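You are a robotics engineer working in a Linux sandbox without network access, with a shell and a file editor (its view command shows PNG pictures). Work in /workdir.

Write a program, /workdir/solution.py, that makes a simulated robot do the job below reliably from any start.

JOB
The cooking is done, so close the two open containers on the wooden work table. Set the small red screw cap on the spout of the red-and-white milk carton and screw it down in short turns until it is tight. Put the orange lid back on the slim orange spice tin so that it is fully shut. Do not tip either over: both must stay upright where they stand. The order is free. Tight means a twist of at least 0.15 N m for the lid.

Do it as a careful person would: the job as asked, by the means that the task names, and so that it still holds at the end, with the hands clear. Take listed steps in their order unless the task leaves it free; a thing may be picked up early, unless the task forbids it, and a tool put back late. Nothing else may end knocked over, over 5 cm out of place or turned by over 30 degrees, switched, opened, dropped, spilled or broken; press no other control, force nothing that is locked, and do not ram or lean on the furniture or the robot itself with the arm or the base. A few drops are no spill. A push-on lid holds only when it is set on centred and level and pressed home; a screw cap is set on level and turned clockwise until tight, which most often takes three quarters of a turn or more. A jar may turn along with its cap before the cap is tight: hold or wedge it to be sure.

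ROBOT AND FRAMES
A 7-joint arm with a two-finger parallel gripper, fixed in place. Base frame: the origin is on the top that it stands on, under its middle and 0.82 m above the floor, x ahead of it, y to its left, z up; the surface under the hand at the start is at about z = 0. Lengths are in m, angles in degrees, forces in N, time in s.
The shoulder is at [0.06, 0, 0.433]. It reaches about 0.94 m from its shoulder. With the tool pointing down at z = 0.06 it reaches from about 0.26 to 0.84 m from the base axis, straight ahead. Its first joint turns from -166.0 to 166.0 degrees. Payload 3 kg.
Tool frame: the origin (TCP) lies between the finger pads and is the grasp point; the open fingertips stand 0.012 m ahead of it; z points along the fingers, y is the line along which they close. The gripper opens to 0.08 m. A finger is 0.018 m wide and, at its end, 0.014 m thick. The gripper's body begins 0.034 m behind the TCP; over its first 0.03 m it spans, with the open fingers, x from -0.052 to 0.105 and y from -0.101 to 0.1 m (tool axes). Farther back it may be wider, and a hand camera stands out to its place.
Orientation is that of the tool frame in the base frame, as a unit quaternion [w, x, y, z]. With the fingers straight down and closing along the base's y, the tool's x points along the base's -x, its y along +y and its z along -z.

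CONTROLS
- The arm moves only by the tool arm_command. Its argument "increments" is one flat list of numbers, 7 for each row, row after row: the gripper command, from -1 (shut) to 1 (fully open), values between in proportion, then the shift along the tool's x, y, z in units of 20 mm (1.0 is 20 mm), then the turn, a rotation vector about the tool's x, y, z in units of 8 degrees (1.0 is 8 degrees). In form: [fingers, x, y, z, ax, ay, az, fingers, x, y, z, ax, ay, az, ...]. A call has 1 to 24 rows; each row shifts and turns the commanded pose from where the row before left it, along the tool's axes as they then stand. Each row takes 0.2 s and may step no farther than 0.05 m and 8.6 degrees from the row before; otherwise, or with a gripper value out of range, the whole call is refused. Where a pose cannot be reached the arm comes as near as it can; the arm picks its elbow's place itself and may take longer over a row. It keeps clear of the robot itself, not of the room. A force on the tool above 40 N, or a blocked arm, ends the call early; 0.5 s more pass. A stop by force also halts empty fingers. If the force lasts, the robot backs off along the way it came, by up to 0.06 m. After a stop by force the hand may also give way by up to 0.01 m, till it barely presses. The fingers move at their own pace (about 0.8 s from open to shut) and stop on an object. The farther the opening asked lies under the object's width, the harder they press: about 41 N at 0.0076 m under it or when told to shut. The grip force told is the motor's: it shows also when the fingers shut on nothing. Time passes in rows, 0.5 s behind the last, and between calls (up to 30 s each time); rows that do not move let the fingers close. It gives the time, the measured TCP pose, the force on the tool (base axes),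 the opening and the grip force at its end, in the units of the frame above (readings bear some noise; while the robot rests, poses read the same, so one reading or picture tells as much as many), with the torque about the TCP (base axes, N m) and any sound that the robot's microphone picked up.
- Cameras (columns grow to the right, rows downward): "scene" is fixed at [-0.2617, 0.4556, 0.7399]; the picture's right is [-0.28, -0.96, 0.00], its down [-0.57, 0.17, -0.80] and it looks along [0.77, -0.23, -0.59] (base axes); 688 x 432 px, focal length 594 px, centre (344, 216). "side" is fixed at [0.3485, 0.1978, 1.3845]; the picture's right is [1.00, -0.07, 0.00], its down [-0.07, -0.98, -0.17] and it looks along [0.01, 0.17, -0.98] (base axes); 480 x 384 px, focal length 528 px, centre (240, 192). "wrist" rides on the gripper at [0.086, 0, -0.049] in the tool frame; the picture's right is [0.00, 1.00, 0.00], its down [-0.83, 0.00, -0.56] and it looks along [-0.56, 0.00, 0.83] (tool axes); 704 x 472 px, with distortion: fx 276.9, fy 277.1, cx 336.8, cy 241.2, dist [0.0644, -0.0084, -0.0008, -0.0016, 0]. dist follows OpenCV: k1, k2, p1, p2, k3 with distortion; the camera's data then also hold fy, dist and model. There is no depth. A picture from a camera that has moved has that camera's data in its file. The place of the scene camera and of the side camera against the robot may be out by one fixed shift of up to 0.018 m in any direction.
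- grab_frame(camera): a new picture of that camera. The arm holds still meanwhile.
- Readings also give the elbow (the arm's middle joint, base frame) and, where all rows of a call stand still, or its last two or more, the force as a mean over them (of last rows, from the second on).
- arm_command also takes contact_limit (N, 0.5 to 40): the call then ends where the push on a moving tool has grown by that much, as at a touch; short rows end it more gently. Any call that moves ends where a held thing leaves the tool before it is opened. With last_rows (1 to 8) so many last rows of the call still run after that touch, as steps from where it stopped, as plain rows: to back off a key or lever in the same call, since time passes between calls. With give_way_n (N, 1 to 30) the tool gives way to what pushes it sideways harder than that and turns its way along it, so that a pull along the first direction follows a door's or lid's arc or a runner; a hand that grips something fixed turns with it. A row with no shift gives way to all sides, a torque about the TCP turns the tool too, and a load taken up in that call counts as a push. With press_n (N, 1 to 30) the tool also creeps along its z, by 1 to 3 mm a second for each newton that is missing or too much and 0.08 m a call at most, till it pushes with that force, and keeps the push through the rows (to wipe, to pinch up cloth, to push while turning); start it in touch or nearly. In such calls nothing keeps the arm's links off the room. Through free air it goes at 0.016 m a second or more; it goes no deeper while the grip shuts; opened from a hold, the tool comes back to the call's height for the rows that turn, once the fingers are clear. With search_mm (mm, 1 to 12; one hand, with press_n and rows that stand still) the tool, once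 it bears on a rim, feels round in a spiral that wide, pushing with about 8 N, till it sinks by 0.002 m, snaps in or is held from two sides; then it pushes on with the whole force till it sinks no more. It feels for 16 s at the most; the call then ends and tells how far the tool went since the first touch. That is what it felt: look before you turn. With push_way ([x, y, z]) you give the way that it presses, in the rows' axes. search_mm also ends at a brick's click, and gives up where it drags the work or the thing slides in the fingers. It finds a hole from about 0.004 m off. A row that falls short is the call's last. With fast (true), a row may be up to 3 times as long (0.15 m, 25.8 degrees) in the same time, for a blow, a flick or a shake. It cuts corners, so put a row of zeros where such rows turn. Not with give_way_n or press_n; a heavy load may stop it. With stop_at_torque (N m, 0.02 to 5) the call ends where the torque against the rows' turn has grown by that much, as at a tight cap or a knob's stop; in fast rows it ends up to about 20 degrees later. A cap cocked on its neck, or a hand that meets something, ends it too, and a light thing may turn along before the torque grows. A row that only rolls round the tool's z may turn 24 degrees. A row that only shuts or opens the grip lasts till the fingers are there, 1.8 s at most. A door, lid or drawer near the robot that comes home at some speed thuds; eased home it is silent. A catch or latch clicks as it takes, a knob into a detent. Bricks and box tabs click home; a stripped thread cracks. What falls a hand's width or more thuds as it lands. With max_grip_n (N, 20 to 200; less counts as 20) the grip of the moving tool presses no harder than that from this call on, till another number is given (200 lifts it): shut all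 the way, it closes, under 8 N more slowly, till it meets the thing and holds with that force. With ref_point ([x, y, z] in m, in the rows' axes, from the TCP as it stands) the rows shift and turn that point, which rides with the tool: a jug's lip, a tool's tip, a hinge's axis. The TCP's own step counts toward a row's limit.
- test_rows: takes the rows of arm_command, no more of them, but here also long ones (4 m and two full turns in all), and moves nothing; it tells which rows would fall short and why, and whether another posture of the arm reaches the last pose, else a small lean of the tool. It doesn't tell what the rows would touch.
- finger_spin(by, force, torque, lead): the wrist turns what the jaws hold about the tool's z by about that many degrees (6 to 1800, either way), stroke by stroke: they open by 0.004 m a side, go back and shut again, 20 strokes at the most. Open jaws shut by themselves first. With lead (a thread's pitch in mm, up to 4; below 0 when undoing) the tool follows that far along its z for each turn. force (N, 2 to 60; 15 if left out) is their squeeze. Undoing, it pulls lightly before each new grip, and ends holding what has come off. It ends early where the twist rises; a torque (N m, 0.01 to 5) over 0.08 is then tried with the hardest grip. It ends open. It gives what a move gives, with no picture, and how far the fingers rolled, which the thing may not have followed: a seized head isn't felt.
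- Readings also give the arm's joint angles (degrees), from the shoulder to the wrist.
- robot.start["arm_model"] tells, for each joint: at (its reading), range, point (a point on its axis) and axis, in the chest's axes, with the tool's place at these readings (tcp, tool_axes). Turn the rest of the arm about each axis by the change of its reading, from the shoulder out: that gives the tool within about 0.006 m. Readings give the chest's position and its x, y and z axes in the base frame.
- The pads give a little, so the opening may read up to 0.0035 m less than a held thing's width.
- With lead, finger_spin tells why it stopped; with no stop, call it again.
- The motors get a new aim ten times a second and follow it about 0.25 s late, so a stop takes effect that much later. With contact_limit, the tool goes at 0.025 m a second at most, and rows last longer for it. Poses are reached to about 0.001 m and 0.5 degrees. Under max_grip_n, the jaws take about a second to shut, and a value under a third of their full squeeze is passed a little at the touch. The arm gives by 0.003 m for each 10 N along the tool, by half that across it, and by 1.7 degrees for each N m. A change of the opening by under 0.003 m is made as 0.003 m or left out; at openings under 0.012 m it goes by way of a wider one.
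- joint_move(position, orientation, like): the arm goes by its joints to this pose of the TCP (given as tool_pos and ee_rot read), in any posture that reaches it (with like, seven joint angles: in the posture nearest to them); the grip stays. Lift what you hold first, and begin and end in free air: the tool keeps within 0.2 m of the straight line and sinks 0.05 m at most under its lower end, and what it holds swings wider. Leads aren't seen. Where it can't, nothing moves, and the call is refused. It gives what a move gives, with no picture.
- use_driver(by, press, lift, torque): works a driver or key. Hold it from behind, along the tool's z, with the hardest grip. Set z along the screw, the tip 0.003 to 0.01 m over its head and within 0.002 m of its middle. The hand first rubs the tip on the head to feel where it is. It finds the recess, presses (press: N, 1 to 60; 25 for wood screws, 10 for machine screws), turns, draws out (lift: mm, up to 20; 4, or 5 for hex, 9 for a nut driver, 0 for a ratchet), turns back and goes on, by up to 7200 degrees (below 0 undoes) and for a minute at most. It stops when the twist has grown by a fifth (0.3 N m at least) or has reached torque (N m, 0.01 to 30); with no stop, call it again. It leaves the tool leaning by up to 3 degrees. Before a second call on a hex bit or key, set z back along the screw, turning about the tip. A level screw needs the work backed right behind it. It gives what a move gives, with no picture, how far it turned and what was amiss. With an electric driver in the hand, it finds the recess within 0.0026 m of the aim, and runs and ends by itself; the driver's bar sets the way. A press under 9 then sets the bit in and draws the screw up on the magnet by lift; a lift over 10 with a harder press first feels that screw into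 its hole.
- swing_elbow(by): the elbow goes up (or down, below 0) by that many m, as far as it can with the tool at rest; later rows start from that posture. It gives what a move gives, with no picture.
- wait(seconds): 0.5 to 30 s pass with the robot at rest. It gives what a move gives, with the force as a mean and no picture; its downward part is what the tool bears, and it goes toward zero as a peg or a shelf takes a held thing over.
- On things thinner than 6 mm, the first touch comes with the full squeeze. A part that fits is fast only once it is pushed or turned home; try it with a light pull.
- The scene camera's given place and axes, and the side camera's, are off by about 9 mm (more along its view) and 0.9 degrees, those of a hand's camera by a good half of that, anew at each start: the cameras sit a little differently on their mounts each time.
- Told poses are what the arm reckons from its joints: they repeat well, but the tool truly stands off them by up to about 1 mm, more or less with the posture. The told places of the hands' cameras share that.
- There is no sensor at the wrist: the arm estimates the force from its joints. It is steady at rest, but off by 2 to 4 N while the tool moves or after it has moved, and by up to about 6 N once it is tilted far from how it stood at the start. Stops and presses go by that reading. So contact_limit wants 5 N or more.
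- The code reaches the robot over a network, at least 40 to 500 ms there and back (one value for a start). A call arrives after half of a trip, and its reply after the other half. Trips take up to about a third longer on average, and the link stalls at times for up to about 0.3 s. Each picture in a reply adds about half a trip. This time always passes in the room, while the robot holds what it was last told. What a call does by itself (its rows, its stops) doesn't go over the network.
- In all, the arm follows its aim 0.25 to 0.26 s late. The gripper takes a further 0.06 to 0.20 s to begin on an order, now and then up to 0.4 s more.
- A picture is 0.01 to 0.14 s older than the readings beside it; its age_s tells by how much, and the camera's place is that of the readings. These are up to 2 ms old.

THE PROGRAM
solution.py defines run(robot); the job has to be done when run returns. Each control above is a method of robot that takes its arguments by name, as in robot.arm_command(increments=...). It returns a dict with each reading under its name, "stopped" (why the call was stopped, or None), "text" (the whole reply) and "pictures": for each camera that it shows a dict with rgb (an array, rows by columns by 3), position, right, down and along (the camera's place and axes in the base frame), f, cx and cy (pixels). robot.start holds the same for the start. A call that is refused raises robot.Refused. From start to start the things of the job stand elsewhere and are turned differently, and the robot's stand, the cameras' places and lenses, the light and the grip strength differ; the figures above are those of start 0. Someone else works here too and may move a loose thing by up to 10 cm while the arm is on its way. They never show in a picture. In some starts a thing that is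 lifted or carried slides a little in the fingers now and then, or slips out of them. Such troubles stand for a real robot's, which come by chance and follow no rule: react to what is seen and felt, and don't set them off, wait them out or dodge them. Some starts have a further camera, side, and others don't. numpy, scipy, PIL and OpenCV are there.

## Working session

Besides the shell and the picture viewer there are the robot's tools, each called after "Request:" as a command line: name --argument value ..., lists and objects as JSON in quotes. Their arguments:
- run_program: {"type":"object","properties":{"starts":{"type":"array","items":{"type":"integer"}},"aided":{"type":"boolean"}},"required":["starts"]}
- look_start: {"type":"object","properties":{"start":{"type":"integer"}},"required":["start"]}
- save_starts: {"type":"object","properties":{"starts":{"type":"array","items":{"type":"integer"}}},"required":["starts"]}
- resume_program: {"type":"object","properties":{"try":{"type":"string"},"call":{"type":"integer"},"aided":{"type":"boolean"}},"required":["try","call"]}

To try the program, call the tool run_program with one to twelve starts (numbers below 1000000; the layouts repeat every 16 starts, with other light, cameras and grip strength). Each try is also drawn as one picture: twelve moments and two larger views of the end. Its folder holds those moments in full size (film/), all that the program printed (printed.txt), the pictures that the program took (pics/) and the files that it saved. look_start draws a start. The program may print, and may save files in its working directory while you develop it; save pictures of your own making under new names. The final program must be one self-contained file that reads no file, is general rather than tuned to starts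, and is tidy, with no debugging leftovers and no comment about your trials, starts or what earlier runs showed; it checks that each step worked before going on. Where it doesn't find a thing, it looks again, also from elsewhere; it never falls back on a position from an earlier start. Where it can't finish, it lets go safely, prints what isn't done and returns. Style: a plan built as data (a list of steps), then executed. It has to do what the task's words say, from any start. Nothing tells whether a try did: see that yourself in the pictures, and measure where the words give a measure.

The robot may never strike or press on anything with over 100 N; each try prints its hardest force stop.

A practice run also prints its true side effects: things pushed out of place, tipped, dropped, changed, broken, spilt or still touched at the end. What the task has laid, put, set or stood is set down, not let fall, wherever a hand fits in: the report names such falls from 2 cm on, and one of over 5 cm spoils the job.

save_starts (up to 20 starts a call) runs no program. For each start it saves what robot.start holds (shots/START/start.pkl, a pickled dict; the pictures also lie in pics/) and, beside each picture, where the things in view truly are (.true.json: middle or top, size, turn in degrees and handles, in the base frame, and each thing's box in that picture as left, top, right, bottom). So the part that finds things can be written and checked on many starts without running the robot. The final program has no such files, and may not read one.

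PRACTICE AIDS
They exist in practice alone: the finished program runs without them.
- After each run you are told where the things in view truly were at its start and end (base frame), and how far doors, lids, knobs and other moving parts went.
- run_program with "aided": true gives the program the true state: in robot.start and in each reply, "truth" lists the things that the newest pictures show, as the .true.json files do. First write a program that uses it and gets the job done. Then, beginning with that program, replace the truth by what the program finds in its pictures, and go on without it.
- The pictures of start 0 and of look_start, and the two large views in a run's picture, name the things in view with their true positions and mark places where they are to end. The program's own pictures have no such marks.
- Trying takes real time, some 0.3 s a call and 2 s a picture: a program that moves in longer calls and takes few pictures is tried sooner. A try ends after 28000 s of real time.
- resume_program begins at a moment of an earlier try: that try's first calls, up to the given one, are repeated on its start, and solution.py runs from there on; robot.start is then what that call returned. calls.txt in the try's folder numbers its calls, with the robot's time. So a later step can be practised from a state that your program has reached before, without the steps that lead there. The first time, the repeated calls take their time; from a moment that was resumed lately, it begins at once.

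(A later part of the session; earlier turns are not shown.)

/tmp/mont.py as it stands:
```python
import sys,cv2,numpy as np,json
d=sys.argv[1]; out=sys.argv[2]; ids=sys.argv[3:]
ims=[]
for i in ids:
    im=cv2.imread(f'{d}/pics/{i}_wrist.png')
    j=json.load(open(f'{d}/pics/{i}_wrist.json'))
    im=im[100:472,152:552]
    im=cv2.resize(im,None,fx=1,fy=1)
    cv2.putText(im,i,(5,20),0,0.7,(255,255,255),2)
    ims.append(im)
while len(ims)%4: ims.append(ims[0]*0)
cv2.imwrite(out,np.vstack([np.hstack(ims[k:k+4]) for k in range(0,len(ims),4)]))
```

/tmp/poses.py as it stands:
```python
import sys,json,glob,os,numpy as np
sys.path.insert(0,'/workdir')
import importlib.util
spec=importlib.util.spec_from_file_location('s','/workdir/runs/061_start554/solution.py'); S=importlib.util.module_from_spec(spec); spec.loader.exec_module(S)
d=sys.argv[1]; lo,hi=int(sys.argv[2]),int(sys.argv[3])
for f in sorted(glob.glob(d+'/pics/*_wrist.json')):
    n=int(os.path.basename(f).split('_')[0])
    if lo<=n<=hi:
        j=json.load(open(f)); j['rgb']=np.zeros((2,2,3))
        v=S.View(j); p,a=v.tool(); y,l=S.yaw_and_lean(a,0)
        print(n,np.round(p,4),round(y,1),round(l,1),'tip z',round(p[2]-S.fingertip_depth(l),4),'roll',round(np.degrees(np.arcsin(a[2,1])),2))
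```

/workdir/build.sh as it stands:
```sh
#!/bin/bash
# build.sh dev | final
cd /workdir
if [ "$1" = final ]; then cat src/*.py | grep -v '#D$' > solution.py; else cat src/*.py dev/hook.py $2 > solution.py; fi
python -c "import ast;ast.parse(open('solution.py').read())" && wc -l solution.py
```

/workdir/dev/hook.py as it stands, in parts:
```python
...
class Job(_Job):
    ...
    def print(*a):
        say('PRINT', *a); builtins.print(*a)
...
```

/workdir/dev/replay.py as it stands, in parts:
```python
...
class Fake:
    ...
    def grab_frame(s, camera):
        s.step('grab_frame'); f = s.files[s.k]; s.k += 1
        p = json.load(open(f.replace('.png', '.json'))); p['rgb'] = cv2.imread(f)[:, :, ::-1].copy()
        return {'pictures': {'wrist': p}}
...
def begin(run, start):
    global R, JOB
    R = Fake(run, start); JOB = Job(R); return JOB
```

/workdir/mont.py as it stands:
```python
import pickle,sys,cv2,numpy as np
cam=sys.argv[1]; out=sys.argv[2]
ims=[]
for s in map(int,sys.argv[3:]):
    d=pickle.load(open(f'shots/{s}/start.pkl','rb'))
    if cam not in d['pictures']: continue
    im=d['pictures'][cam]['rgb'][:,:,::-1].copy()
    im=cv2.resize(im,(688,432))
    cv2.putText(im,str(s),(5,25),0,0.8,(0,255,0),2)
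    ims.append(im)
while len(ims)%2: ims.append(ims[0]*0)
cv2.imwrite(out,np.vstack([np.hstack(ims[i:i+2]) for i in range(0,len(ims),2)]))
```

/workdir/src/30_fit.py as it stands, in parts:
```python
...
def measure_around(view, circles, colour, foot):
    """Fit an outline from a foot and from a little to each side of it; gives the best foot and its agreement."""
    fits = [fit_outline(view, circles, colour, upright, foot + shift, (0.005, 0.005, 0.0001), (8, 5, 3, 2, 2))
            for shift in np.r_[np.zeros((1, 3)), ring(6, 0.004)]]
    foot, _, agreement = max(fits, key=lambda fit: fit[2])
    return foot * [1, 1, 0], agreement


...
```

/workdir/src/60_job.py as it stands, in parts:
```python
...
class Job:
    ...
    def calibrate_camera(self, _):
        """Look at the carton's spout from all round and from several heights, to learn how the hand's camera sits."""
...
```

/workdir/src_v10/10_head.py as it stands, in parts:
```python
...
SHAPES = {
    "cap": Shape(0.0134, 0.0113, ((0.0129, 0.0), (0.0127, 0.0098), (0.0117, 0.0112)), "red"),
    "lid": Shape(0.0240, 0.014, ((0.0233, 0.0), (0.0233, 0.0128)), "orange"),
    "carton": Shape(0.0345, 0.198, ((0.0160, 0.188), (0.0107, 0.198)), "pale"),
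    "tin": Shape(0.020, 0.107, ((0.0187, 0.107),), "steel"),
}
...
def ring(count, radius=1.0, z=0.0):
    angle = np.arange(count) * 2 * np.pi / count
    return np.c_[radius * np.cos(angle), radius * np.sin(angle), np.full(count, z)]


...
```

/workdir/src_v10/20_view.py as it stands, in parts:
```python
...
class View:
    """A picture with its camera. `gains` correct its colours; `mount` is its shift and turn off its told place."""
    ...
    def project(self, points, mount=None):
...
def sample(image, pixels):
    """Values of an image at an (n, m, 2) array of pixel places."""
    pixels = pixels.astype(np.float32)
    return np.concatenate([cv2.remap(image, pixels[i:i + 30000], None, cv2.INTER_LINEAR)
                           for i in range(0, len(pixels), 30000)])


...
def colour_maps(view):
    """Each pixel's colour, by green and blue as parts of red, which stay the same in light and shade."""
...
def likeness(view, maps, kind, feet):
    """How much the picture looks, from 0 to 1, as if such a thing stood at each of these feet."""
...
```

```bash
cd /workdir && for d in runs/064_*; do echo == $d; grep -E 'table (felt|left)|   hold|put down' $d/dbg.txt | cut -c1-150; done
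```

```text
== runs/064_start400
[42]    table felt: tip z 0.0011 lean 30 stopped in row 10: the force on the tool changed by as much as was asked; the commanded pose now lies on the 
[44]    table left: tip z 0.0019
[46]    hold [ 2.7359  0.     17.5062 30.1725] true mid [ 0.9  0.3 11.7] tilt 0 [42.4, 44.8, 0.9, 123.5, -4.0, 41.8, -180.6]
[51]    put down [  0.4678   0.4002   0.0166 227.4697  30.1574] [0.4635 0.3954 0.0001] [-2.2, -1.9, 1.3] part [0.464, 0.397, 0.006] tilt 0 cont [0.311
[67]    table felt: tip z 0.0007 lean 0 stopped in row 8: the force on the tool changed by as much as was asked; the commanded pose now lies on the ro
[69]    table left: tip z 0.0018
[71]    hold [ 0.2592  0.     13.867  -0.2907] true mid [-0.1  0.   7.9] tilt 0 [43.1, 50.8, 1.0, 113.7, -3.0, 15.8, -23.8]
== runs/064_start417
[44]    table felt: tip z 0.0005 lean -8 stopped in row 8: the force on the tool changed by as much as was asked; the commanded pose now lies on the r
[46]    table left: tip z 0.0014
[48]    hold [-0.4013 -0.     14.6438 -8.0637] true mid [0.6 0.1 8.8] tilt 0 [58.4, 45.0, -22.4, 142.6, -48.3, -10.5, -54.4]
[53]    put down [  0.486    0.3073   0.0145 144.6502  -8.2277] [ 0.4874  0.3063 -0.0001] [-1.6, -0.4, 1.2] part [0.488, 0.306, 0.006] tilt 0 cont [0.
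[69]    table felt: tip z 0.0005 lean 0 stopped in row 9: the force on the tool changed by as much as was asked; the commanded pose now lies on the ro
[71]    table left: tip z 0.0018
[73]    hold [ 0.1475 -0.     13.5573 -0.0292] true mid [-0.2  0.7  7.6] tilt 0 [34.7, 47.9, 0.6, 122.1, -1.8, 9.9, 64.8]
== runs/064_start434
[46]    table felt: tip z 0.0007 lean 0 stopped in row 8: the force on the tool changed by as much as was asked; the commanded pose now lies on the ro
[48]    table left: tip z 0.0018
[50]    hold [ 0.7156 -0.     13.8132 -0.2608] true mid [-0.5 -0.6  7.8] tilt 0 [39.6, 42.4, 0.6, 142.7, 2.1, -4.9, 38.3]
== runs/064_start451
[44]    table felt: tip z 0.0003 lean 0 stopped in row 9: the force on the tool changed by as much as was asked; the commanded pose now lies on the ro
[46]    table left: tip z 0.0011
[48]    hold [ 0.0013  0.     13.0529 -0.2321] true mid [ 0.  -0.5  7.1] tilt 0 [38.8, 41.9, 1.0, 150.3, 3.8, -12.1, -52.5]
== runs/064_start468
[56]    table felt: tip z 0.0005 lean -8 stopped in row 7: the force on the tool changed by as much as was asked; the commanded pose now lies on the r
[58]    table left: tip z 0.0017
[60]    hold [-0.9379 -0.     14.7218 -7.9995] true mid [-0.5  0.2  8.7] tilt 0 [69.5, 49.7, -33.3, 143.2, -62.6, -19.0, -38.0]
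== runs/064_start485
[46]    table felt: tip z 0.0005 lean 8 stopped in row 10: the force on the tool changed by as much as was asked; the commanded pose now lies on the r
[48]    table left: tip z 0.0013
[50]    hold [ 1.269  -0.     14.2667  7.7263] true mid [-0.4 -0.1  8.4] tilt 0 [56.6, 46.1, -19.4, 142.9, -33.9, -16.1, 72.1]
== runs/064_start502
[44]    table felt: tip z 0.0004 lean -45 stopped in row 8: the force on the tool changed by as much as was asked; the commanded pose now lies on the 
[46]    table left: tip z 0.0013
[48]    hold [ -3.7111  -0.      18.9836 -44.9807] true mid [ 0.2  0.1 14.5] tilt 0 [-4.3, 45.6, 1.7, 127.3, -36.5, 51.4, -4.5]
[53]    put down [  0.4654  -0.05     0.0161  36.4023 -44.9985] [ 0.4567 -0.0564  0.0001] [0.3, -1.0, 1.1] part [0.457, -0.056, 0.006] tilt 0 cont [0.
[69]    table felt: tip z 0.0005 lean 14 stopped in row 10: the force on the tool changed by as much as was asked; the commanded pose now lies on the 
[71]    table left: tip z 0.0016
[73]    hold [ 1.6622 -0.     15.384  13.9808] true mid [-0.   0.3  9.6] tilt 0 [-2.1, 41.1, -3.9, 136.6, 5.7, 16.4, -189.1]
== runs/064_start554
[40]    table felt: tip z 0.0016 lean -25 stopped in row 7: the force on the tool changed by as much as was asked; the commanded pose now lies on the 
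[42]    table left: tip z 0.0027
[44]    hold [ -3.4171   0.      17.4689 -25.185 ] true mid [-1.4  0.9 11.8] tilt 0 [46.1, 45.7, -2.1, 120.9, -26.4, 35.5, -17.1]
[49]    put down [  0.4455   0.3849   0.0174  85.9835 -25.1981] [0.4452 0.3806 0.0002] [0.4, -0.5, 0.9] part [0.444, 0.381, 0.006] tilt 0 cont [0.334,
[65]    table felt: tip z 0.0022 lean 0 stopped in row 7: the force on the tool changed by as much as was asked; the commanded pose now lies on the ro
[67]    table left: tip z 0.0029
[69]    hold [-0.2295  0.     14.7918 -0.0065] true mid [-0.3  0.4  8.8] tilt 0 [44.1, 48.7, 0.4, 119.1, -1.3, 12.2, -24.9]
```

```bash
cd /workdir && ./build.sh final && cp -r src src_v11 && awk 'length>120' solution.py | wc -l && grep -n 'say(\|#D' solution.py | wc -l; python -m pyflakes solution.py 2>/dev/null; md5sum solution.py; diff runs/061_start554/solution.py solution.py
```

```text
1476 solution.py
0
0
7e0fa2a2574c8bb9cf41cca8210dfc08  solution.py
1101c1101
<         """Come down on a part that lies on the table, following it by sight, and grip it."""
---
>         """Come down on a part, following it by sight; feel for the table, and grip with the fingertips clear of it."""
1108c1108,1110
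<         arm.go(pose_for(hold, foot, yaw), 0.004, contact_limit=TOUCH + 2)
---
>         arm.go(raised(pose_for(hold, foot, yaw), 0.0025), 0.004, contact_limit=TOUCH + 2)
>         arm.lower(0.010)
>         arm.go(raised(arm.pose, 0.0012), rests=1)
```

Request:
run_program --starts '[640,657,674,691,708,725,742,759]'

```text
start 640: the program ran to its end; ended at 592 s after 484 calls; force stops 0; side effects: none; picture: runs/065_start640/film.png
truly, at the start (base frame, m): milk carton middle [0.311, 0.219, 0.099], turned -156.0 degrees; cinnamon tin middle [0.445, 0.582, 0.054], turned -165.0 degrees
truly, at the end (base frame, m): milk carton middle [0.306, 0.217, 0.099], turned -155.0 degrees; cinnamon tin middle [0.444, 0.581, 0.054], turned -165.0 degrees; cinnamon tin lid middle [0.444, 0.581, 0.103], turned 128.0 degrees; lid middle [0.306, 0.217, 0.196], turned -135.0 degrees; chocolate box middle [0.689, 0.385, 0.05], turned -127.0 degrees; noodle box middle [0.781, 0.463, 0.06], turned -141.0 degrees
Could not bring the cap into the open: the cap is no longer where it was
Could not bring the cap into the open: the cap is no longer where it was
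Could not bring the cap into the open: the cap is no longer where it was
Both containers are closed.

start 657: the program ran to its end; ended at 541 s after 377 calls; force stops 0; side effects: none; picture: runs/065_start657/film.png
truly, at the start (base frame, m): milk carton middle [0.229, 0.286, 0.099], turned 59.0 degrees; cinnamon tin middle [0.535, 0.547, 0.054], turned -53.0 degrees; glazed bowl middle [0.47, 0.166, 0.025], turned -42.0 degrees; lid middle [0.375, 0.262, 0.006], turned 135.0 degrees; green-banded coffee cup middle [0.574, 0.239, 0.029], turned 165.0 degrees; unshelled almond middle [0.366, 0.082, 0.015], turned -131.0 degrees; coffee mill wheel middle [0.633, -0.082, 0.183], turned to 0.0 degrees (shut 0.0, open 360.0); unshelled almond middle [0.389, 0.06, 0.015], turned -137.0 degrees; unshelled almond middle [0.418, 0.034, 0.015], turned -135.0 degrees; unshelled almond middle [0.331, 0.048, 0.015], turned -131.0 degrees
truly, at the end (base frame, m): milk carton middle [0.227, 0.287, 0.099], turned 58.0 degrees; cinnamon tin middle [0.533, 0.547, 0.054], turned -53.0 degrees; cinnamon tin lid middle [0.533, 0.547, 0.103], turned 116.0 degrees; chocolate box middle [0.689, 0.385, 0.05], turned -127.0 degrees; noodle box middle [0.781, 0.463, 0.06], turned -141.0 degrees; lid middle [0.227, 0.287, 0.196], turned -9.0 degrees; green-banded coffee cup middle [0.574, 0.239, 0.029], turned 165.0 degrees
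truly, parts that move: coffee mill wheel turns from 0 (shut) to 360 (open) degrees: 0 at the start, 0 to 0 on the way, 0 at the end; left table drawer slides from 0 (shut) to 328 (open) mm: 0 at the start, 0 to 0 on the way, 0 at the end
Both containers are closed.

start 674: the program ran to its end; ended at 466 s after 440 calls; force stops 0; side effects: none; picture: runs/065_start674/film.png
truly, at the start (base frame, m): milk carton middle [0.506, 0.337, 0.099], turned -120.0 degrees; cinnamon tin middle [0.619, 0.479, 0.054], turned 134.0 degrees; glazed bowl middle [0.47, 0.166, 0.025], turned -42.0 degrees; unshelled almond middle [0.366, 0.082, 0.015], turned -131.0 degrees; unshelled almond middle [0.389, 0.06, 0.015], turned -137.0 degrees; coffee mill wheel middle [0.633, -0.082, 0.183], turned to 0.0 degrees (shut 0.0, open 360.0); unshelled almond middle [0.331, 0.048, 0.015], turned -131.0 degrees; lid middle [0.375, 0.262, 0.006], turned 135.0 degrees; unshelled almond middle [0.418, 0.034, 0.015], turned -135.0 degrees; unshelled almond middle [0.358, 0.024, 0.015], turned -145.0 degrees; almond basket middle [0.357, 0.025, 0.015], turned -135.0 degrees; unshelled almond middle [0.38, -0.001, 0.015], turned -131.0 degrees; unshelled almond middle [0.299, 0.017, 0.015], turned -126.0 degrees
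truly, at the end (base frame, m): milk carton middle [0.499, 0.336, 0.099], turned -120.0 degrees; cinnamon tin middle [0.618, 0.479, 0.054], turned 134.0 degrees; cinnamon tin lid middle [0.618, 0.479, 0.103], turned 126.0 degrees; lid middle [0.499, 0.336, 0.196], turned -72.0 degrees; chocolate box middle [0.689, 0.385, 0.05], turned -127.0 degrees; noodle box middle [0.781, 0.463, 0.06], turned -141.0 degrees; green-banded coffee cup middle [0.574, 0.239, 0.029], turned 165.0 degrees; brass weight middle [0.845, 0.301, 0.022], turned -135.0 degrees; brass weight middle [0.813, 0.269, 0.018], turned -135.0 degrees; brass weight middle [0.884, 0.339, 0.03], turned -135.0 degrees; brass weight middle [0.788, 0.244, 0.014], turned -135.0 degrees; brass weight middle [0.93, 0.385, 0.038], turned -135.0 degrees; glazed bowl middle [0.47, 0.166, 0.025], turned -42.0 degrees
truly, parts that move: coffee mill wheel turns from 0 (shut) to 360 (open) degrees: 0 at the start, 0 to 0 on the way, 0 at the end; left table drawer slides from 0 (shut) to 328 (open) mm: 0 at the start, 0 to 0 on the way, 0 at the end
Both containers are closed.

start 691: the program ran to its end; ended at 606 s after 489 calls; force stops 0; side effects: none; picture: runs/065_start691/film.png
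truly, at the start (base frame, m): milk carton middle [0.583, 0.389, 0.099], turned 117.0 degrees; cinnamon tin middle [0.498, 0.348, 0.054], turned -32.0 degrees; coffee mill wheel middle [0.598, -0.117, 0.183], turned to 0.0 degrees (shut 0.0, open 360.0); unshelled almond middle [0.382, -0.002, 0.015], turned -135.0 degrees; unshelled almond middle [0.354, 0.025, 0.015], turned -137.0 degrees; unshelled almond middle [0.345, -0.036, 0.015], turned -131.0 degrees; unshelled almond middle [0.322, -0.012, 0.015], turned -145.0 degrees; unshelled almond middle [0.33, 0.047, 0.015], turned -131.0 degrees; glazed bowl middle [0.435, 0.131, 0.025], turned -42.0 degrees; almond basket middle [0.322, -0.011, 0.015], turned -135.0 degrees; unshelled almond middle [0.296, 0.012, 0.015], turned -131.0 degrees; unshelled almond middle [0.313, -0.072, 0.015], turned -143.0 degrees; unshelled almond middle [0.29, -0.045, 0.015], turned -143.0 degrees; unshelled almond middle [0.264, -0.018, 0.015], turned -126.0 degrees; green-banded coffee cup middle [0.538, 0.204, 0.029], turned 165.0 degrees; almond cracker lever middle [0.492, -0.379, 0.231], turned to -0.0 degrees (shut 0.0, open 80.0)
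truly, at the end (base frame, m): milk carton middle [0.579, 0.392, 0.099], turned 116.0 degrees; cinnamon tin middle [0.497, 0.348, 0.054], turned -34.0 degrees; lid middle [0.579, 0.392, 0.196], turned -161.0 degrees; cinnamon tin lid middle [0.497, 0.348, 0.103], turned 168.0 degrees; chocolate box middle [0.654, 0.35, 0.05], turned -127.0 degrees; green-banded coffee cup middle [0.538, 0.204, 0.029], turned 165.0 degrees; glazed bowl middle [0.435, 0.131, 0.025], turned -42.0 degrees; noodle box middle [0.746, 0.428, 0.06], turned -141.0 degrees; brass weight middle [0.753, 0.209, 0.014], turned -135.0 degrees; brass weight middle [0.778, 0.233, 0.018], turned -135.0 degrees; brass weight middle [0.81, 0.265, 0.022], turned -135.0 degrees; left table drawer middle [0.429, 0.327, -0.13], slid to 0.0 (shut 0.0, open 0.328); unshelled almond middle [0.33, 0.047, 0.015], turned -131.0 degrees
truly, parts that move: coffee mill wheel turns from 0 (shut) to 360 (open) degrees: 0 at the start, 0 to 0 on the way, 0 at the end; almond cracker lever turns from 0 (shut) to 80 (open) degrees: -0 at the start, -0 to -0 on the way, -0 at the end; left table drawer slides from 0 (shut) to 328 (open) mm: 0 at the start, 0 to 0 on the way, 0 at the end
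Both containers are closed.

start 708: the program ran to its end; ended at 493 s after 417 calls; force stops 0; side effects: none; picture: runs/065_start708/film.png
truly, at the start (base frame, m): milk carton middle [0.188, 0.256, 0.099], turned -81.0 degrees; cinnamon tin middle [0.298, 0.387, 0.054], turned 115.0 degrees
truly, at the end (base frame, m): milk carton middle [0.185, 0.253, 0.099], turned -82.0 degrees; cinnamon tin middle [0.298, 0.387, 0.054], turned 115.0 degrees; cinnamon tin lid middle [0.298, 0.387, 0.103], turned 140.0 degrees; lid middle [0.185, 0.253, 0.196], turned 162.0 degrees; glazed bowl middle [0.435, 0.131, 0.025], turned -42.0 degrees; green-banded coffee cup middle [0.538, 0.204, 0.029], turned 165.0 degrees; chocolate box middle [0.654, 0.35, 0.05], turned -127.0 degrees; unshelled almond middle [0.33, 0.047, 0.015], turned -131.0 degrees
truly, parts that move: left table drawer slides from 0 (shut) to 328 (open) mm: 0 at the start, 0 to 0 on the way, 0 at the end
Both containers are closed.

start 725: the program ran to its end; ended at 499 s after 456 calls; force stops 1, the hardest at 40 N; side effects: none; picture: runs/065_start725/film.png
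truly, at the start (base frame, m): milk carton middle [0.197, 0.322, 0.099], turned -152.0 degrees; cinnamon tin middle [0.602, 0.488, 0.054], turned -18.0 degrees; glazed bowl middle [0.47, 0.166, 0.025], turned -42.0 degrees; lid middle [0.375, 0.262, 0.006], turned 135.0 degrees; green-banded coffee cup middle [0.574, 0.239, 0.029], turned 165.0 degrees; unshelled almond middle [0.366, 0.082, 0.015], turned -131.0 degrees; unshelled almond middle [0.389, 0.06, 0.015], turned -137.0 degrees; unshelled almond middle [0.418, 0.034, 0.015], turned -135.0 degrees; unshelled almond middle [0.331, 0.048, 0.015], turned -131.0 degrees; unshelled almond middle [0.358, 0.024, 0.015], turned -145.0 degrees; almond basket middle [0.357, 0.025, 0.015], turned -135.0 degrees; coffee mill wheel middle [0.633, -0.082, 0.183], turned to 0.0 degrees (shut 0.0, open 360.0); unshelled almond middle [0.38, -0.001, 0.015], turned -131.0 degrees; unshelled almond middle [0.299, 0.017, 0.015], turned -126.0 degrees; cinnamon tin lid middle [0.453, 0.481, 0.007], turned 135.0 degrees; unshelled almond middle [0.325, -0.009, 0.015], turned -143.0 degrees
truly, at the end (base frame, m): milk carton middle [0.195, 0.321, 0.099], turned -153.0 degrees; cinnamon tin middle [0.599, 0.487, 0.054], turned -16.0 degrees; cinnamon tin lid middle [0.599, 0.487, 0.103], turned 113.0 degrees; chocolate box middle [0.689, 0.385, 0.05], turned -127.0 degrees; noodle box middle [0.781, 0.463, 0.06], turned -141.0 degrees; green-banded coffee cup middle [0.574, 0.239, 0.029], turned 165.0 degrees; brass weight middle [0.845, 0.301, 0.022], turned -135.0 degrees; brass weight middle [0.813, 0.269, 0.018], turned -135.0 degrees; brass weight middle [0.788, 0.244, 0.014], turned -135.0 degrees; brass weight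 middle [0.884, 0.339, 0.03], turned -135.0 degrees; brass weight middle [0.93, 0.385, 0.038], turned -135.0 degrees; glazed bowl middle [0.47, 0.166, 0.025], turned -42.0 degrees
truly, parts that move: coffee mill wheel turns from 0 (shut) to 360 (open) degrees: 0 at the start, 0 to 0 on the way, 0 at the end; left table drawer slides from 0 (shut) to 328 (open) mm: 0 at the start, 0 to 0 on the way, 0 at the end
Could not set the lid on the tin: the lid sits askew in the fingers
Both containers are closed.

start 742: the program ran to its end; ended at 428 s after 425 calls; force stops 0; side effects: none; picture: runs/065_start742/film.png
truly, at the start (base frame, m): milk carton middle [0.316, -0.052, 0.099], turned -6.0 degrees; cinnamon tin middle [0.787, 0.086, 0.054], turned 102.0 degrees; coffee mill wheel middle [0.34, -0.506, 0.183], turned to 0.0 degrees (shut 0.0, open 360.0); glazed bowl middle [0.4, -0.215, 0.025], turned -87.0 degrees; green-banded coffee cup middle [0.525, -0.236, 0.029], turned 120.0 degrees; unshelled almond middle [0.269, -0.272, 0.015], turned -180.0 degrees; unshelled almond middle [0.268, -0.233, 0.015], turned 178.0 degrees; unshelled almond middle [0.267, -0.201, 0.015], turned -176.0 degrees; unshelled almond middle [0.218, -0.27, 0.015], turned -176.0 degrees; unshelled almond middle [0.22, -0.236, 0.015], turned 170.0 degrees; unshelled almond middle [0.218, -0.201, 0.015], turned -176.0 degrees; lid middle [0.4, -0.08, 0.006], turned 90.0 degrees; almond basket middle [0.22, -0.235, 0.015], turned 180.0 degrees
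truly, at the end (base frame, m): milk carton middle [0.314, -0.052, 0.099], turned -6.0 degrees; cinnamon tin middle [0.787, 0.086, 0.054], turned 102.0 degrees; cinnamon tin lid middle [0.787, 0.086, 0.103], turned 152.0 degrees; noodle box middle [0.83, -0.225, 0.06], turned 174.0 degrees; chocolate box middle [0.71, -0.215, 0.05], turned -172.0 degrees
truly, parts that move: coffee mill wheel turns from 0 (shut) to 360 (open) degrees: 0 at the start, 0 to 0 on the way, 0 at the end; left table drawer slides from 0 (shut) to 328 (open) mm: 0 at the start, 0 to 0 on the way, 0 at the end
Could not pick up the lid: the arm did not get there: stopped in row 7: the held thing left the tool; the commanded pose is now the measured one
Both containers are closed.

start 759: the program ran to its end; ended at 449 s after 430 calls; force stops 0; side effects: none; picture: runs/065_start759/film.png
truly, at the start (base frame, m): milk carton middle [0.311, 0.223, 0.099], turned 122.0 degrees; cinnamon tin middle [0.635, 0.47, 0.054], turned -17.0 degrees; lid middle [0.41, 0.297, 0.006], turned 135.0 degrees
truly, at the end (base frame, m): milk carton middle [0.31, 0.222, 0.099], turned 122.0 degrees; cinnamon tin middle [0.634, 0.469, 0.054], turned -17.0 degrees; cinnamon tin lid middle [0.634, 0.469, 0.103], turned 125.0 degrees; chocolate box middle [0.725, 0.421, 0.05], turned -127.0 degrees; noodle box middle [0.817, 0.499, 0.06], turned -141.0 degrees; green-banded coffee cup middle [0.609, 0.275, 0.029], turned 165.0 degrees; brass weight middle [0.849, 0.304, 0.018], turned -135.0 degrees; brass weight middle [0.824, 0.279, 0.014], turned -135.0 degrees; brass weight middle [0.88, 0.336, 0.022], turned -135.0 degrees; glazed bowl middle [0.506, 0.202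, 0.025], turned -42.0 degrees; brass weight middle [0.919, 0.375, 0.03], turned -135.0 degrees; lid middle [0.31, 0.222, 0.196], turned -29.0 degrees; brass weight middle [0.965, 0.421, 0.038], turned -135.0 degrees
Both containers are closed.
```

```bash
cd /workdir && python /tmp/poses.py runs/065_start640 25 150 | awk '{printf "%s; ", $0} END {print ""}' | sed 's/roll [-0-9.]*//g'; sed -n 25,110p runs/065_start640/calls.txt | awk '{printf "%s %s %s;", $1,$2,substr($4,1,3)}'
```

```text
26 [0.3361 0.2072 0.3012] 110.1 -10.1 tip z 0.2879 ; 28 [0.3487 0.2709 0.2989] 109.5 -10.1 tip z 0.2855 ; 31 [0.3872 0.2844 0.3001] 109.5 -10.0 tip z 0.2868 ; 33 [0.4004 0.2463 0.3005] 109.5 -10.0 tip z 0.2872 ; 37 [0.3829 0.2826 0.2704] 174.6 24.9 tip z 0.2557 ; 38 [0.3829 0.2826 0.2703] 174.6 24.9 tip z 0.2556 ; 40 [0.383  0.2824 0.1363] 174.6 25.0 tip z 0.1216 ; 43 [0.3796 0.284  0.0766] 174.6 25.0 tip z 0.0619 ; 45 [0.3805 0.2837 0.0382] 174.6 24.9 tip z 0.0236 ; 49 [0.3817 0.2837 0.0152] 174.6 24.9 tip z 0.0005 ; 50 [0.3817 0.2838 0.0152] 174.6 24.9 tip z 0.0005 ; 52 [0.3817 0.2837 0.016 ] 174.7 24.9 tip z 0.0014 ; 53 [0.3817 0.2837 0.016 ] 174.7 24.9 tip z 0.0014 ; 58 [0.3461 0.2671 0.3002] 124.9 -9.9 tip z 0.2869 ; 59 [0.3461 0.2671 0.3003] 124.9 -9.9 tip z 0.287 ; 62 [0.3792 0.2893 0.2998] 124.9 -9.9 tip z 0.2865 ; 64 [0.402  0.2567 0.2999] 124.9 -9.9 tip z 0.2865 ; 68 [0.3826 0.2827 0.2702] 174.6 25.1 tip z 0.2555 ; 69 [0.3826 0.2827 0.2701] 174.6 25.1 tip z 0.2554 ; 71 [0.3823 0.2827 0.1361] 174.6 25.1 tip z 0.1214 ; 74 [0.3804 0.2842 0.076 ] 174.6 25.1 tip z 0.0613 ; 76 [0.3809 0.2836 0.0379] 174.6 25.1 tip z 0.0232 ; 80 [0.3812 0.2847 0.0151] 174.5 25.1 tip z 0.0005 ; 81 [0.3812 0.2847 0.0152] 174.5 25.1 tip z 0.0006 ; 83 [0.3812 0.2846 0.0163] 174.6 25.1 tip z 0.0016 ; 84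 [0.3812 0.2846 0.0163] 174.6 25.1 tip z 0.0016 ; 89 [0.3466 0.2668 0.2997] 125.0 -10.0 tip z 0.2864 ; 90 [0.3466 0.2668 0.2999] 125.0 -10.0 tip z 0.2865 ; 92 [0.3793 0.2897 0.3002] 125.0 -10.0 tip z 0.2868 ; 95 [0.4019 0.2569 0.2997] 125.0 -10.0 tip z 0.2863 ; 99 [0.383  0.2826 0.2697] 174.8 24.8 tip z 0.2551 ; 100 [0.383  0.2826 0.2696] 174.8 24.8 tip z 0.255 ; 102 [0.3832 0.2828 0.136 ] 174.7 24.8 tip z 0.1213 ; 104 [0.3803 0.2839 0.0765] 174.7 24.8 tip z 0.0618 ; 107 [0.3803 0.2837 0.0387] 174.7 24.8 tip z 0.024 ; 110 [0.3817 0.2837 0.0152] 174.7 24.8 tip z 0.0006 ; 111 [0.3816 0.2837 0.0152] 174.7 24.8 tip z 0.0006 ; 113 [0.3816 0.284  0.0162] 174.7 24.8 tip z 0.0016 ; 114 [0.3816 0.284  0.0162] 174.7 24.8 tip z 0.0016 ; 119 [0.3463 0.2668 0.3002] 124.8 -9.8 tip z 0.2868 ; 120 [0.3463 0.2668 0.3002] 124.8 -9.8 tip z 0.2869 ; 122 [0.3784 0.2894 0.3004] 124.8 -9.8 tip z 0.2871 ; 124 [0.4015 0.2565 0.2995] 124.9 -10.2 tip z 0.2861 ; 128 [0.3624 0.2813 0.2701] -132.7 30.1 tip z 0.2552 ; 129 [0.3624 0.2813 0.2701] -132.7 30.1 tip z 0.2552 ; 131 [0.3624 0.281  0.1368] -132.7 30.2 tip z 0.1219 ; 133 [0.3605 0.2802 0.0773] -132.7 30.2 tip z 0.0624 ; 135 [0.3607 0.2794 0.0384] -132.7 30.2 tip z 0.0235 ; 139 [0.3612 0.2804 0.0155] -132.7 30.2 tip z 0.0006 ; 140 [0.3612 0.2803 0.0154] -132.7 30.2 tip z 0.0006 ; 142 [0.3611 0.2803 0.0162] -132.7 30.2 tip z 0.0013 ; 144 [0.3611 0.2803 0.0161] -132.7 30.2 tip z 0.0012 ; 149 [0.5052 0.3637 0.0161] -132.7 30.2 tip z 0.0012 ; 150 [0.5053 0.3637 0.0161] -132.7 30.2 tip z 0.0012 ; 
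25 29.9 arm;26 30.1 gra;27 31.4 arm;28 31.6 gra;29 51.3 arm;30 52.8 joi;31 53.0 gra;32 53.4 gra;33 55.8 arm;34 56.1 gra;35 57.8 arm;36 58.1 gra;37 59.4 arm;38 59.8 gra;39 61.7 arm;40 64.4 arm;41 64.8 gra;42 65.2 gra;43 66.5 arm;44 66.7 gra;45 67.2 gra;46 71.0 arm;47 73.5 arm;48 75.0 joi;49 75.2 gra;50 75.6 gra;51 76.9 arm;52 77.2 gra;53 78.4 arm;54 78.7 gra;55 96.5 arm;56 97.8 joi;57 98.1 gra;58 98.4 gra;59 100.9 arm;60 101.1 gra;61 103.0 arm;62 103.2 gra;63 104.6 arm;64 104.8 gra;65 106.8 arm;66 109.4 arm;67 109.7 gra;68 110.0 gra;69 111.3 arm;70 111.6 gra;71 112.0 gra;72 115.9 arm;73 118.3 arm;74 119.7 joi;75 120.0 gra;76 120.4 gra;77 121.7 arm;78 121.9 gra;79 123.2 arm;80 123.4 gra;81 141.2 arm;82 142.6 joi;83 142.8 gra;84 143.2 gra;85 145.6 arm;86 145.9 gra;87 147.6 arm;88 147.8 gra;89 149.2 arm;90 149.4 gra;91 151.5 arm;92 154.2 arm;93 154.5 gra;94 154.9 gra;95 156.1 arm;96 156.4 gra;97 156.8 gra;98 160.7 arm;99 163.0 arm;100 164.5 joi;101 164.8 gra;102 165.1 gra;103 166.4 arm;104 166.6 gra;105 167.9 arm;106 168.2 gra;107 186.6 arm;108 187.9 joi;109 188.1 gra;110 188.5 gra;
```

```bash
cd /workdir && python /tmp/mont.py runs/065_start640 /tmp/m1.png 043 045 052 083 113 135 142 144
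```

```text
(no output)
```

View /tmp/m1.png

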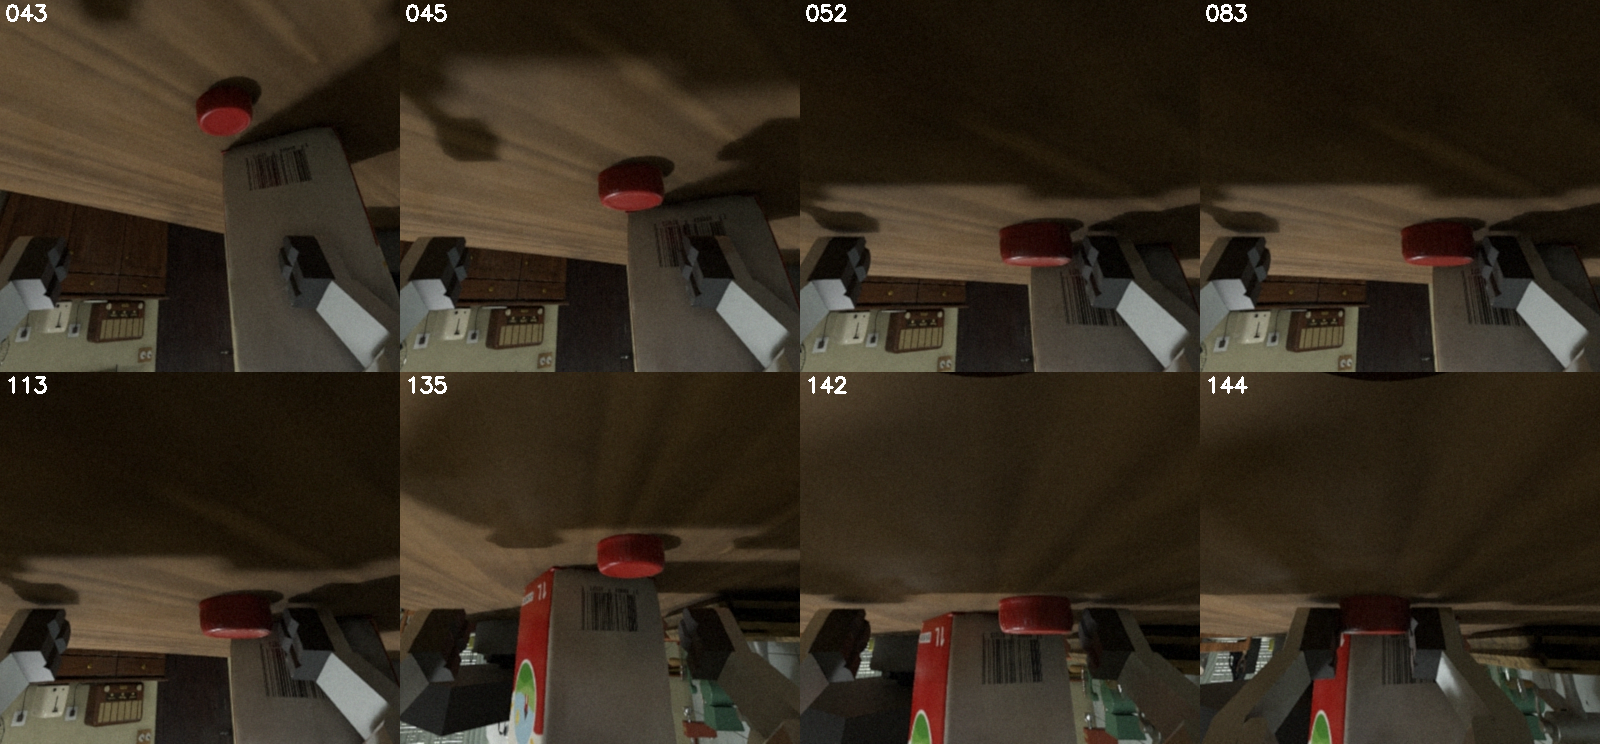

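```bash
cd /workdir && cat dev/replay.py; sed -n 1,30p dev/t_tin.py; awk '{print $1,$2,$4}' runs/065_start725/calls.txt | awk 'prev=="grab_frame" && $3=="grab_frame" && pp!="joint_move" {print} {pp=prev; prev=$3}' | tr '\n' ';'
```

```text
"""Replay an unaided try offline from its pictures: python dev/replay.py RUN START"""
import sys, json, pickle, glob, os
src = ''.join(open(f).read() for f in sorted(glob.glob('/workdir/src/*.py')))
exec(src)
np.set_printoptions(precision=4, suppress=True, linewidth=200)
def say(*a): print('[%d]' % R.i, *a) if VERBOSE else None
VERBOSE = True
def err(*a): return ""
def near_truth(*a): return False
def seat_error(*a): return ""
def true_hold(*a): return ""
class Fake:
    Refused = KeyError
    def __init__(s, run, start):
        d = glob.glob('/workdir/runs/%s*' % run)[0]
        s.start = pickle.load(open('/workdir/shots/%s/start.pkl' % start, 'rb'))
        s.calls = [l.split()[3] for l in open(d + '/calls.txt')]
        s.files = [f for f in sorted(glob.glob(d + '/pics/*wrist.png'), key=lambda f: int(os.path.basename(f).split('_')[0])) if '/000_' not in f]
        s.i = 0; s.k = 0
    def step(s, name):
        assert s.calls[s.i] == name, (s.i, s.calls[s.i], name); s.i += 1
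    def grab_frame(s, camera):
        s.step('grab_frame'); f = s.files[s.k]; s.k += 1
        p = json.load(open(f.replace('.png', '.json'))); p['rgb'] = cv2.imread(f)[:, :, ::-1].copy()
        return {'pictures': {'wrist': p}}
    def arm_command(s, **k):
        s.step('arm_command'); a = JOB.arm
        j = a.build.follow([a.pose])
        return dict(s.start, stopped=None, tool_pos=a.pose[:3], **({'joint angles': list(j[0])} if j else {}))
def take_posture(self):
    if R.calls[R.i] == 'joint_move':
        R.step('joint_move'); self.look()
Arm.take_posture = take_posture
def begin(run, start):
    global R, JOB
    R = Fake(run, start); JOB = Job(R); return JOB
import sys, json
sys.path.insert(0, '/workdir/dev')
from lib import *
def load(f, mount=None, gains=1.0):
    p = json.load(open(f.replace('.png', '.json'))); p['rgb'] = cv2.imread(f)[:, :, ::-1].copy()
    if 'camera' in p and isinstance(p['camera'], dict): p.update(p['camera'])
    return View(p, colour_gains(p) if gains is None else gains, mount)
if __name__ == '__main__':
    d = glob.glob('/workdir/runs/%s*' % sys.argv[1])[0]
    foot = np.array([float(sys.argv[2]), float(sys.argv[3]), 0])
    files = sorted(glob.glob(d + '/pics/*wrist.png'), key=lambda f: int(os.path.basename(f).split('_')[0]))
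    lo, hi = int(sys.argv[4]), int(sys.argv[5])
    for f in files:
        n = int(os.path.basename(f).split('_')[0])
        if not lo <= n <= hi: continue
        v = load(f)
        px = v.project(foot + 0.107 * UP)
        if not v.inside(px, 10): print(n, 'out'); continue
        s = spot(v, 'tin')
        out = []
        for score, g in s:
            ft, _, ag = measure(v, 'tin', g, 0.005)
            out.append((round(score, 2), round(float(apart(g, foot)) * 1000, 1), round(ag, 2), round(float(apart(ft, foot)) * 1000, 1)))
        print(n, v.told_place, px.round(), out)
2 0.5 grab_frame;44 53.8 grab_frame;65 78.2 grab_frame;318 334.0 grab_frame;349 372.8 grab_frame;372 402.4 grab_frame;376 405.9 grab_frame;384 419.9 grab_frame;406 445.5 grab_frame;455 496.3 grab_frame;
```

Request:
save_starts --starts '[640,725]'

```text
shots/640: start.pkl, pics/000_scene.true.json, pics/000_wrist.true.json, pics/000_side.true.json
shots/725: start.pkl, pics/000_scene.true.json, pics/000_wrist.true.json, pics/000_side.true.json
```

```bash
cd /workdir && cat > dev/t_640.py <<'E'
exec(open('/workdir/dev/replay.py').read())
VERBOSE=False
job=begin('065_start640',640)
job.calibrate_camera('cap')
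print(job.arm.mount, job.arm.gains)
def load(n):
    f='/workdir/runs/065_start640/pics/%03d_wrist.png'%n
    p=json.load(open(f.replace('.png','.json'))); p['rgb']=cv2.imread(f)[:,:,::-1].copy()
    return View(p,job.arm.gains,job.arm.mount)
foot=np.array([0.375,0.262,0])
S=SHAPES['cap']
for n in (40,43,45,49,52,74,76,83,107,113,133,135,142):
    v=load(n); f,a=measure_around(v,S.circles,S.colour,foot)
    sp=likeness(v,colour_maps(v),'cap',foot[None])
    core=sample(colour_maps(v)['red'],v.project(foot+ring(24,0.6*S.radius,S.height/2))[None]).mean()
    print(n,((f-foot)*1000).round(1),round(a,2),sp.round(2),round(core,2),v.told_place[2])
E
python dev/t_640.py; python /tmp/poses.py runs/065_start725 330 620 | awk '{printf "%s; ", $0} END {print ""}' | sed 's/roll [-0-9.]*//g; s/tip z [-0-9.]*//g' | cut -c1-4500; sed -n 340,456p runs/065_start725/calls.txt | awk '{printf "%s %s %s;", $1,$2,substr($4,1,1)}'
```

```text
[ 0.0036 -0.0014 -0.0033 -0.0029 -0.0035 -0.0016] [1.4712 1.4342 1.4667]
40 [-2.2 -0.1  0. ] 0.9 [0.86] 0.93 0.1444
43 [-1.7 -0.1 -0. ] 0.95 [0.96] 0.94 0.0847
45 [-1.1 -0.2 -0. ] 0.7 [0.95] 0.84 0.0464
49 [ 5.6 -3.7  0. ] 0.55 [0.73] 1.0 0.0234
52 [ 6.  -3.5 -0. ] 0.6 [0.64] 0.89 0.0242
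74 [-1.2 -0.1 -0. ] 0.94 [0.98] 0.93 0.0839
76 [-1.   0.1 -0. ] 0.72 [0.94] 0.85 0.0458
83 [ 5.2 -3.6  0. ] 0.61 [0.79] 1.0 0.0242
107 [-1.2 -0.3 -0. ] 0.87 [0.95] 0.86 0.0471
113 [ 4.9 -3.6 -0. ] 0.6 [0.68] 0.99 0.0247
133 [-1.9 -1.9 -0. ] 0.97 [0.94] 0.9 0.0764
135 [-1.3 -1.3 -0. ] 0.84 [0.99] 1.0 0.0375
142 [-1.6 -0.9 -0. ] 0.78 [0.82] 1.0 0.0154
330 [0.1944 0.3222 0.2072] 133.9 0.1  ; 333 [0.1947 0.3225 0.2073] 133.9 0.2  ; 335 [0.1946 0.3241 0.2071] 127.3 0.5  ; 337 [0.1957 0.3222 0.2072] 119.5 0.3  ; 339 [0.1935 0.3211 0.2072] 112.8 -0.1  ; 341 [0.1933 0.3221 0.2072] 105.8 0.1  ; 343 [0.1939 0.3217 0.207 ] 105.6 0.1  ; 345 [0.1941 0.3207 0.2076] 105.6 -0.0  ; 347 [0.1945 0.3211 0.2076] 105.5 -0.2  ; 349 [0.1945 0.3207 0.2072] 134.5 -0.2  ; 353 [0.1937 0.3197 0.2218] 134.5 -0.5  ; 354 [0.1937 0.3198 0.2217] 134.5 -0.5  ; 358 [0.5731 0.4857 0.3004] 128.7 -9.9  ; 359 [0.5731 0.4858 0.3003] 128.7 -9.9  ; 361 [0.6036 0.5111 0.3004] 128.7 -9.9  ; 363 [0.6295 0.4799 0.3001] 128.7 -9.9  ; 366 [0.4254 0.4862 0.3001] 126.6 -9.9  ; 367 [0.4254 0.4862 0.3   ] 126.6 -9.9  ; 370 [0.4573 0.5101 0.3005] 126.6 -9.9  ; 372 [0.4812 0.4779 0.3003] 126.6 -9.9  ; 375 [0.4515 0.4829 0.2702] 79.3 -13.9  ; 376 [0.4516 0.4828 0.2702] 79.3 -13.9  ; 378 [0.4514 0.483  0.1349] 79.3 -13.9  ; 380 [0.4517 0.4831 0.0755] 79.3 -13.9  ; 382 [0.452  0.4824 0.0374] 79.3 -13.9  ; 386 [0.4521 0.4816 0.0136] 79.3 -13.9  ; 387 [0.4521 0.4815 0.0136] 79.3 -13.9  ; 389 [0.4522 0.4816 0.0146] 79.3 -13.9  ; 391 [0.4522 0.4816 0.0145] 79.3 -13.9  ; 393 [0.4519 0.4825 0.2693] 79.3 -13.9  ; 396 [0.597  0.4855 0.2702] -175.8 -13.8  ; 397 [0.597  0.4855 0.2702] -175.9 -13.8  ; 400 [0.5969 0.4856 0.1584] -175.9 -13.8  ; 402 [0.5978 0.4882 0.1236] -175.9 -13.8  ; 404 [0.5989 0.4878 0.1236] -175.9 -13.8  ; 408 [0.5993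 0.4879 0.1165] -175.9 -13.8  ; 410 [0.5987 0.4881 0.1113] -175.9 -13.8  ; 411 [0.5987 0.4881 0.1113] -175.9 -13.8  ; 414 [0.5987 0.4877 0.1578] -175.9 -13.8  ; 415 [0.5986 0.4878 0.1576] -175.9 -13.8  ; 420 [0.4528 0.4815 0.2704] 79.3 -13.8  ; 423 [0.4523 0.4817 0.0146] 79.3 -13.8  ; 424 [0.4523 0.4817 0.0147] 79.3 -13.8  ; 429 [0.4347 0.502  0.3002] 81.5 -10.1  ; 430 [0.4347 0.502  0.3002] 81.5 -10.1  ; 432 [0.4743 0.496  0.3004] 81.6 -10.0  ; 434 [0.4684 0.4565 0.3004] 81.6 -10.0  ; 437 [0.4512 0.4796 0.27  ] 81.7 -0.0  ; 439 [0.451  0.4793 0.1337] 81.7 0.0  ; 441 [0.4514 0.481  0.0737] 81.7 0.0  ; 443 [0.4516 0.4809 0.0355] 81.7 -0.0  ; 446 [0.4523 0.4809 0.0117] 81.7 0.0  ; 447 [0.4524 0.4809 0.0118] 81.7 0.0  ; 449 [0.4524 0.4808 0.0126] 81.7 -0.0  ; 451 [0.4524 0.4805 0.0126] 81.7 -0.0  ; 453 [0.4521 0.4803 0.2703] 81.7 -0.0  ; 455 [0.5972 0.4857 0.27  ] 68.9 0.0  ; 458 [0.5966 0.4856 0.1602] 68.9 0.1  ; 460 [0.5993 0.4871 0.126 ] 68.9 0.0  ; 464 [0.5998 0.4872 0.1179] 68.9 0.1  ; 466 [0.6    0.4879 0.1095] 68.9 0.1  ; 469 [0.6    0.488  0.1093] 68.9 0.1  ; 471 [0.6004 0.4883 0.1093] 68.9 0.2  ; 473 [0.6    0.488  0.1084] 68.9 0.2  ; 475 [0.6    0.4881 0.1083] 68.9 0.3  ; 477 [0.6007 0.4885 0.1074] 68.8 0.4  ; 479 [0.6003 0.4878 0.1071] 68.9 0.6  ; 481 [0.6003 0.4878 0.1071] 68.9 0.5  ; 484 [0.6004 0.4881 0.107 ] 68.9 0.5  ; 486 [0.599  0.4876 0.1074] 68.9 0.7  ; 488 [0.5977 0.4872 0.107 ] 69.4 -0.2  ; 490 [0.599  0.4871 0.1072] 69.4 -0.5  ; 492 [0.5988 0.4867 0.1072] 69.5 -0.4  ; 494 [0.5988 0.4872 0.1076] 69.4 -0.7  ; 497 [0.5993 0.4877 0.1231] 69.4 -0.6  ; 498 [0.5992 0.4877 0.123 ] 69.4 -0.7  ; 
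340 363.2 a;341 363.5 g;342 365.3 a;343 365.5 g;344 366.9 a;345 367.2 g;346 369.1 a;347 372.1 a;348 372.4 g;349 372.8 g;350 374.1 a;351 374.4 g;352 376.4 a;353 376.7 g;354 380.1 a;355 380.4 g;356 384.2 a;357 385.6 j;358 385.8 g;359 386.1 g;360 388.7 a;361 389.0 g;362 391.2 a;363 391.4 g;364 392.9 a;365 393.1 g;366 395.4 a;367 396.4 a;368 397.5 a;369 397.7 g;370 401.8 a;371 402.0 g;372 402.4 g;373 403.8 a;374 405.2 a;375 405.4 g;376 405.9 g;377 407.8 a;378 411.3 a;379 412.6 j;380 412.9 g;381 415.7 a;382 419.3 a;383 419.5 g;384 419.9 g;385 421.4 a;386 425.1 a;387 426.1 a;388 427.1 j;389 427.3 g;390 427.7 g;391 429.0 a;392 429.2 g;393 430.5 a;394 430.7 g;395 433.6 a;396 433.8 g;397 436.1 a;398 436.4 g;399 438.2 a;400 438.4 g;401 439.8 a;402 440.1 g;403 442.0 a;404 444.9 a;405 445.1 g;406 445.5 g;407 446.8 a;408 447.1 g;409 449.1 a;410 449.4 g;411 452.9 a;412 453.2 g;413 455.2 a;414 455.4 g;415 458.0 a;416 458.2 g;417 460.5 a;418 460.7 g;419 463.0 a;420 464.0 a;421 465.1 a;422 465.4 g;423 469.1 a;424 469.3 g;425 470.4 a;426 471.7 a;427 471.9 g;428 473.4 a;429 473.6 g;430 475.1 a;431 475.4 g;432 476.9 a;433 477.1 g;434 478.6 a;435 478.8 g;436 480.3 a;437 480.6 g;438 482.0 a;439 482.3 g;440 483.7 a;441 484.0 g;442 485.5 a;443 485.7 g;444 487.4 a;445 487.6 g;446 489.1 a;447 489.3 g;448 490.8 a;449 491.1 g;450 492.5 a;451 492.8 g;452 494.4 a;453 495.7 a;454 495.9 g;455 496.3 g;456 499.0 a;
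```

```bash
cd /workdir && python /tmp/mont.py runs/065_start725 /tmp/m1.png 393 400 402 404 408 410 414 423 && cat > solution.py <<'E'
def run(robot):
    print(robot.start['text'])
    r=robot.grab_frame(camera='wrist')
    for t in r.get('truth',[]):
        if 'tin' in t['name']: print(t)
E
```

```text
(no output)
```

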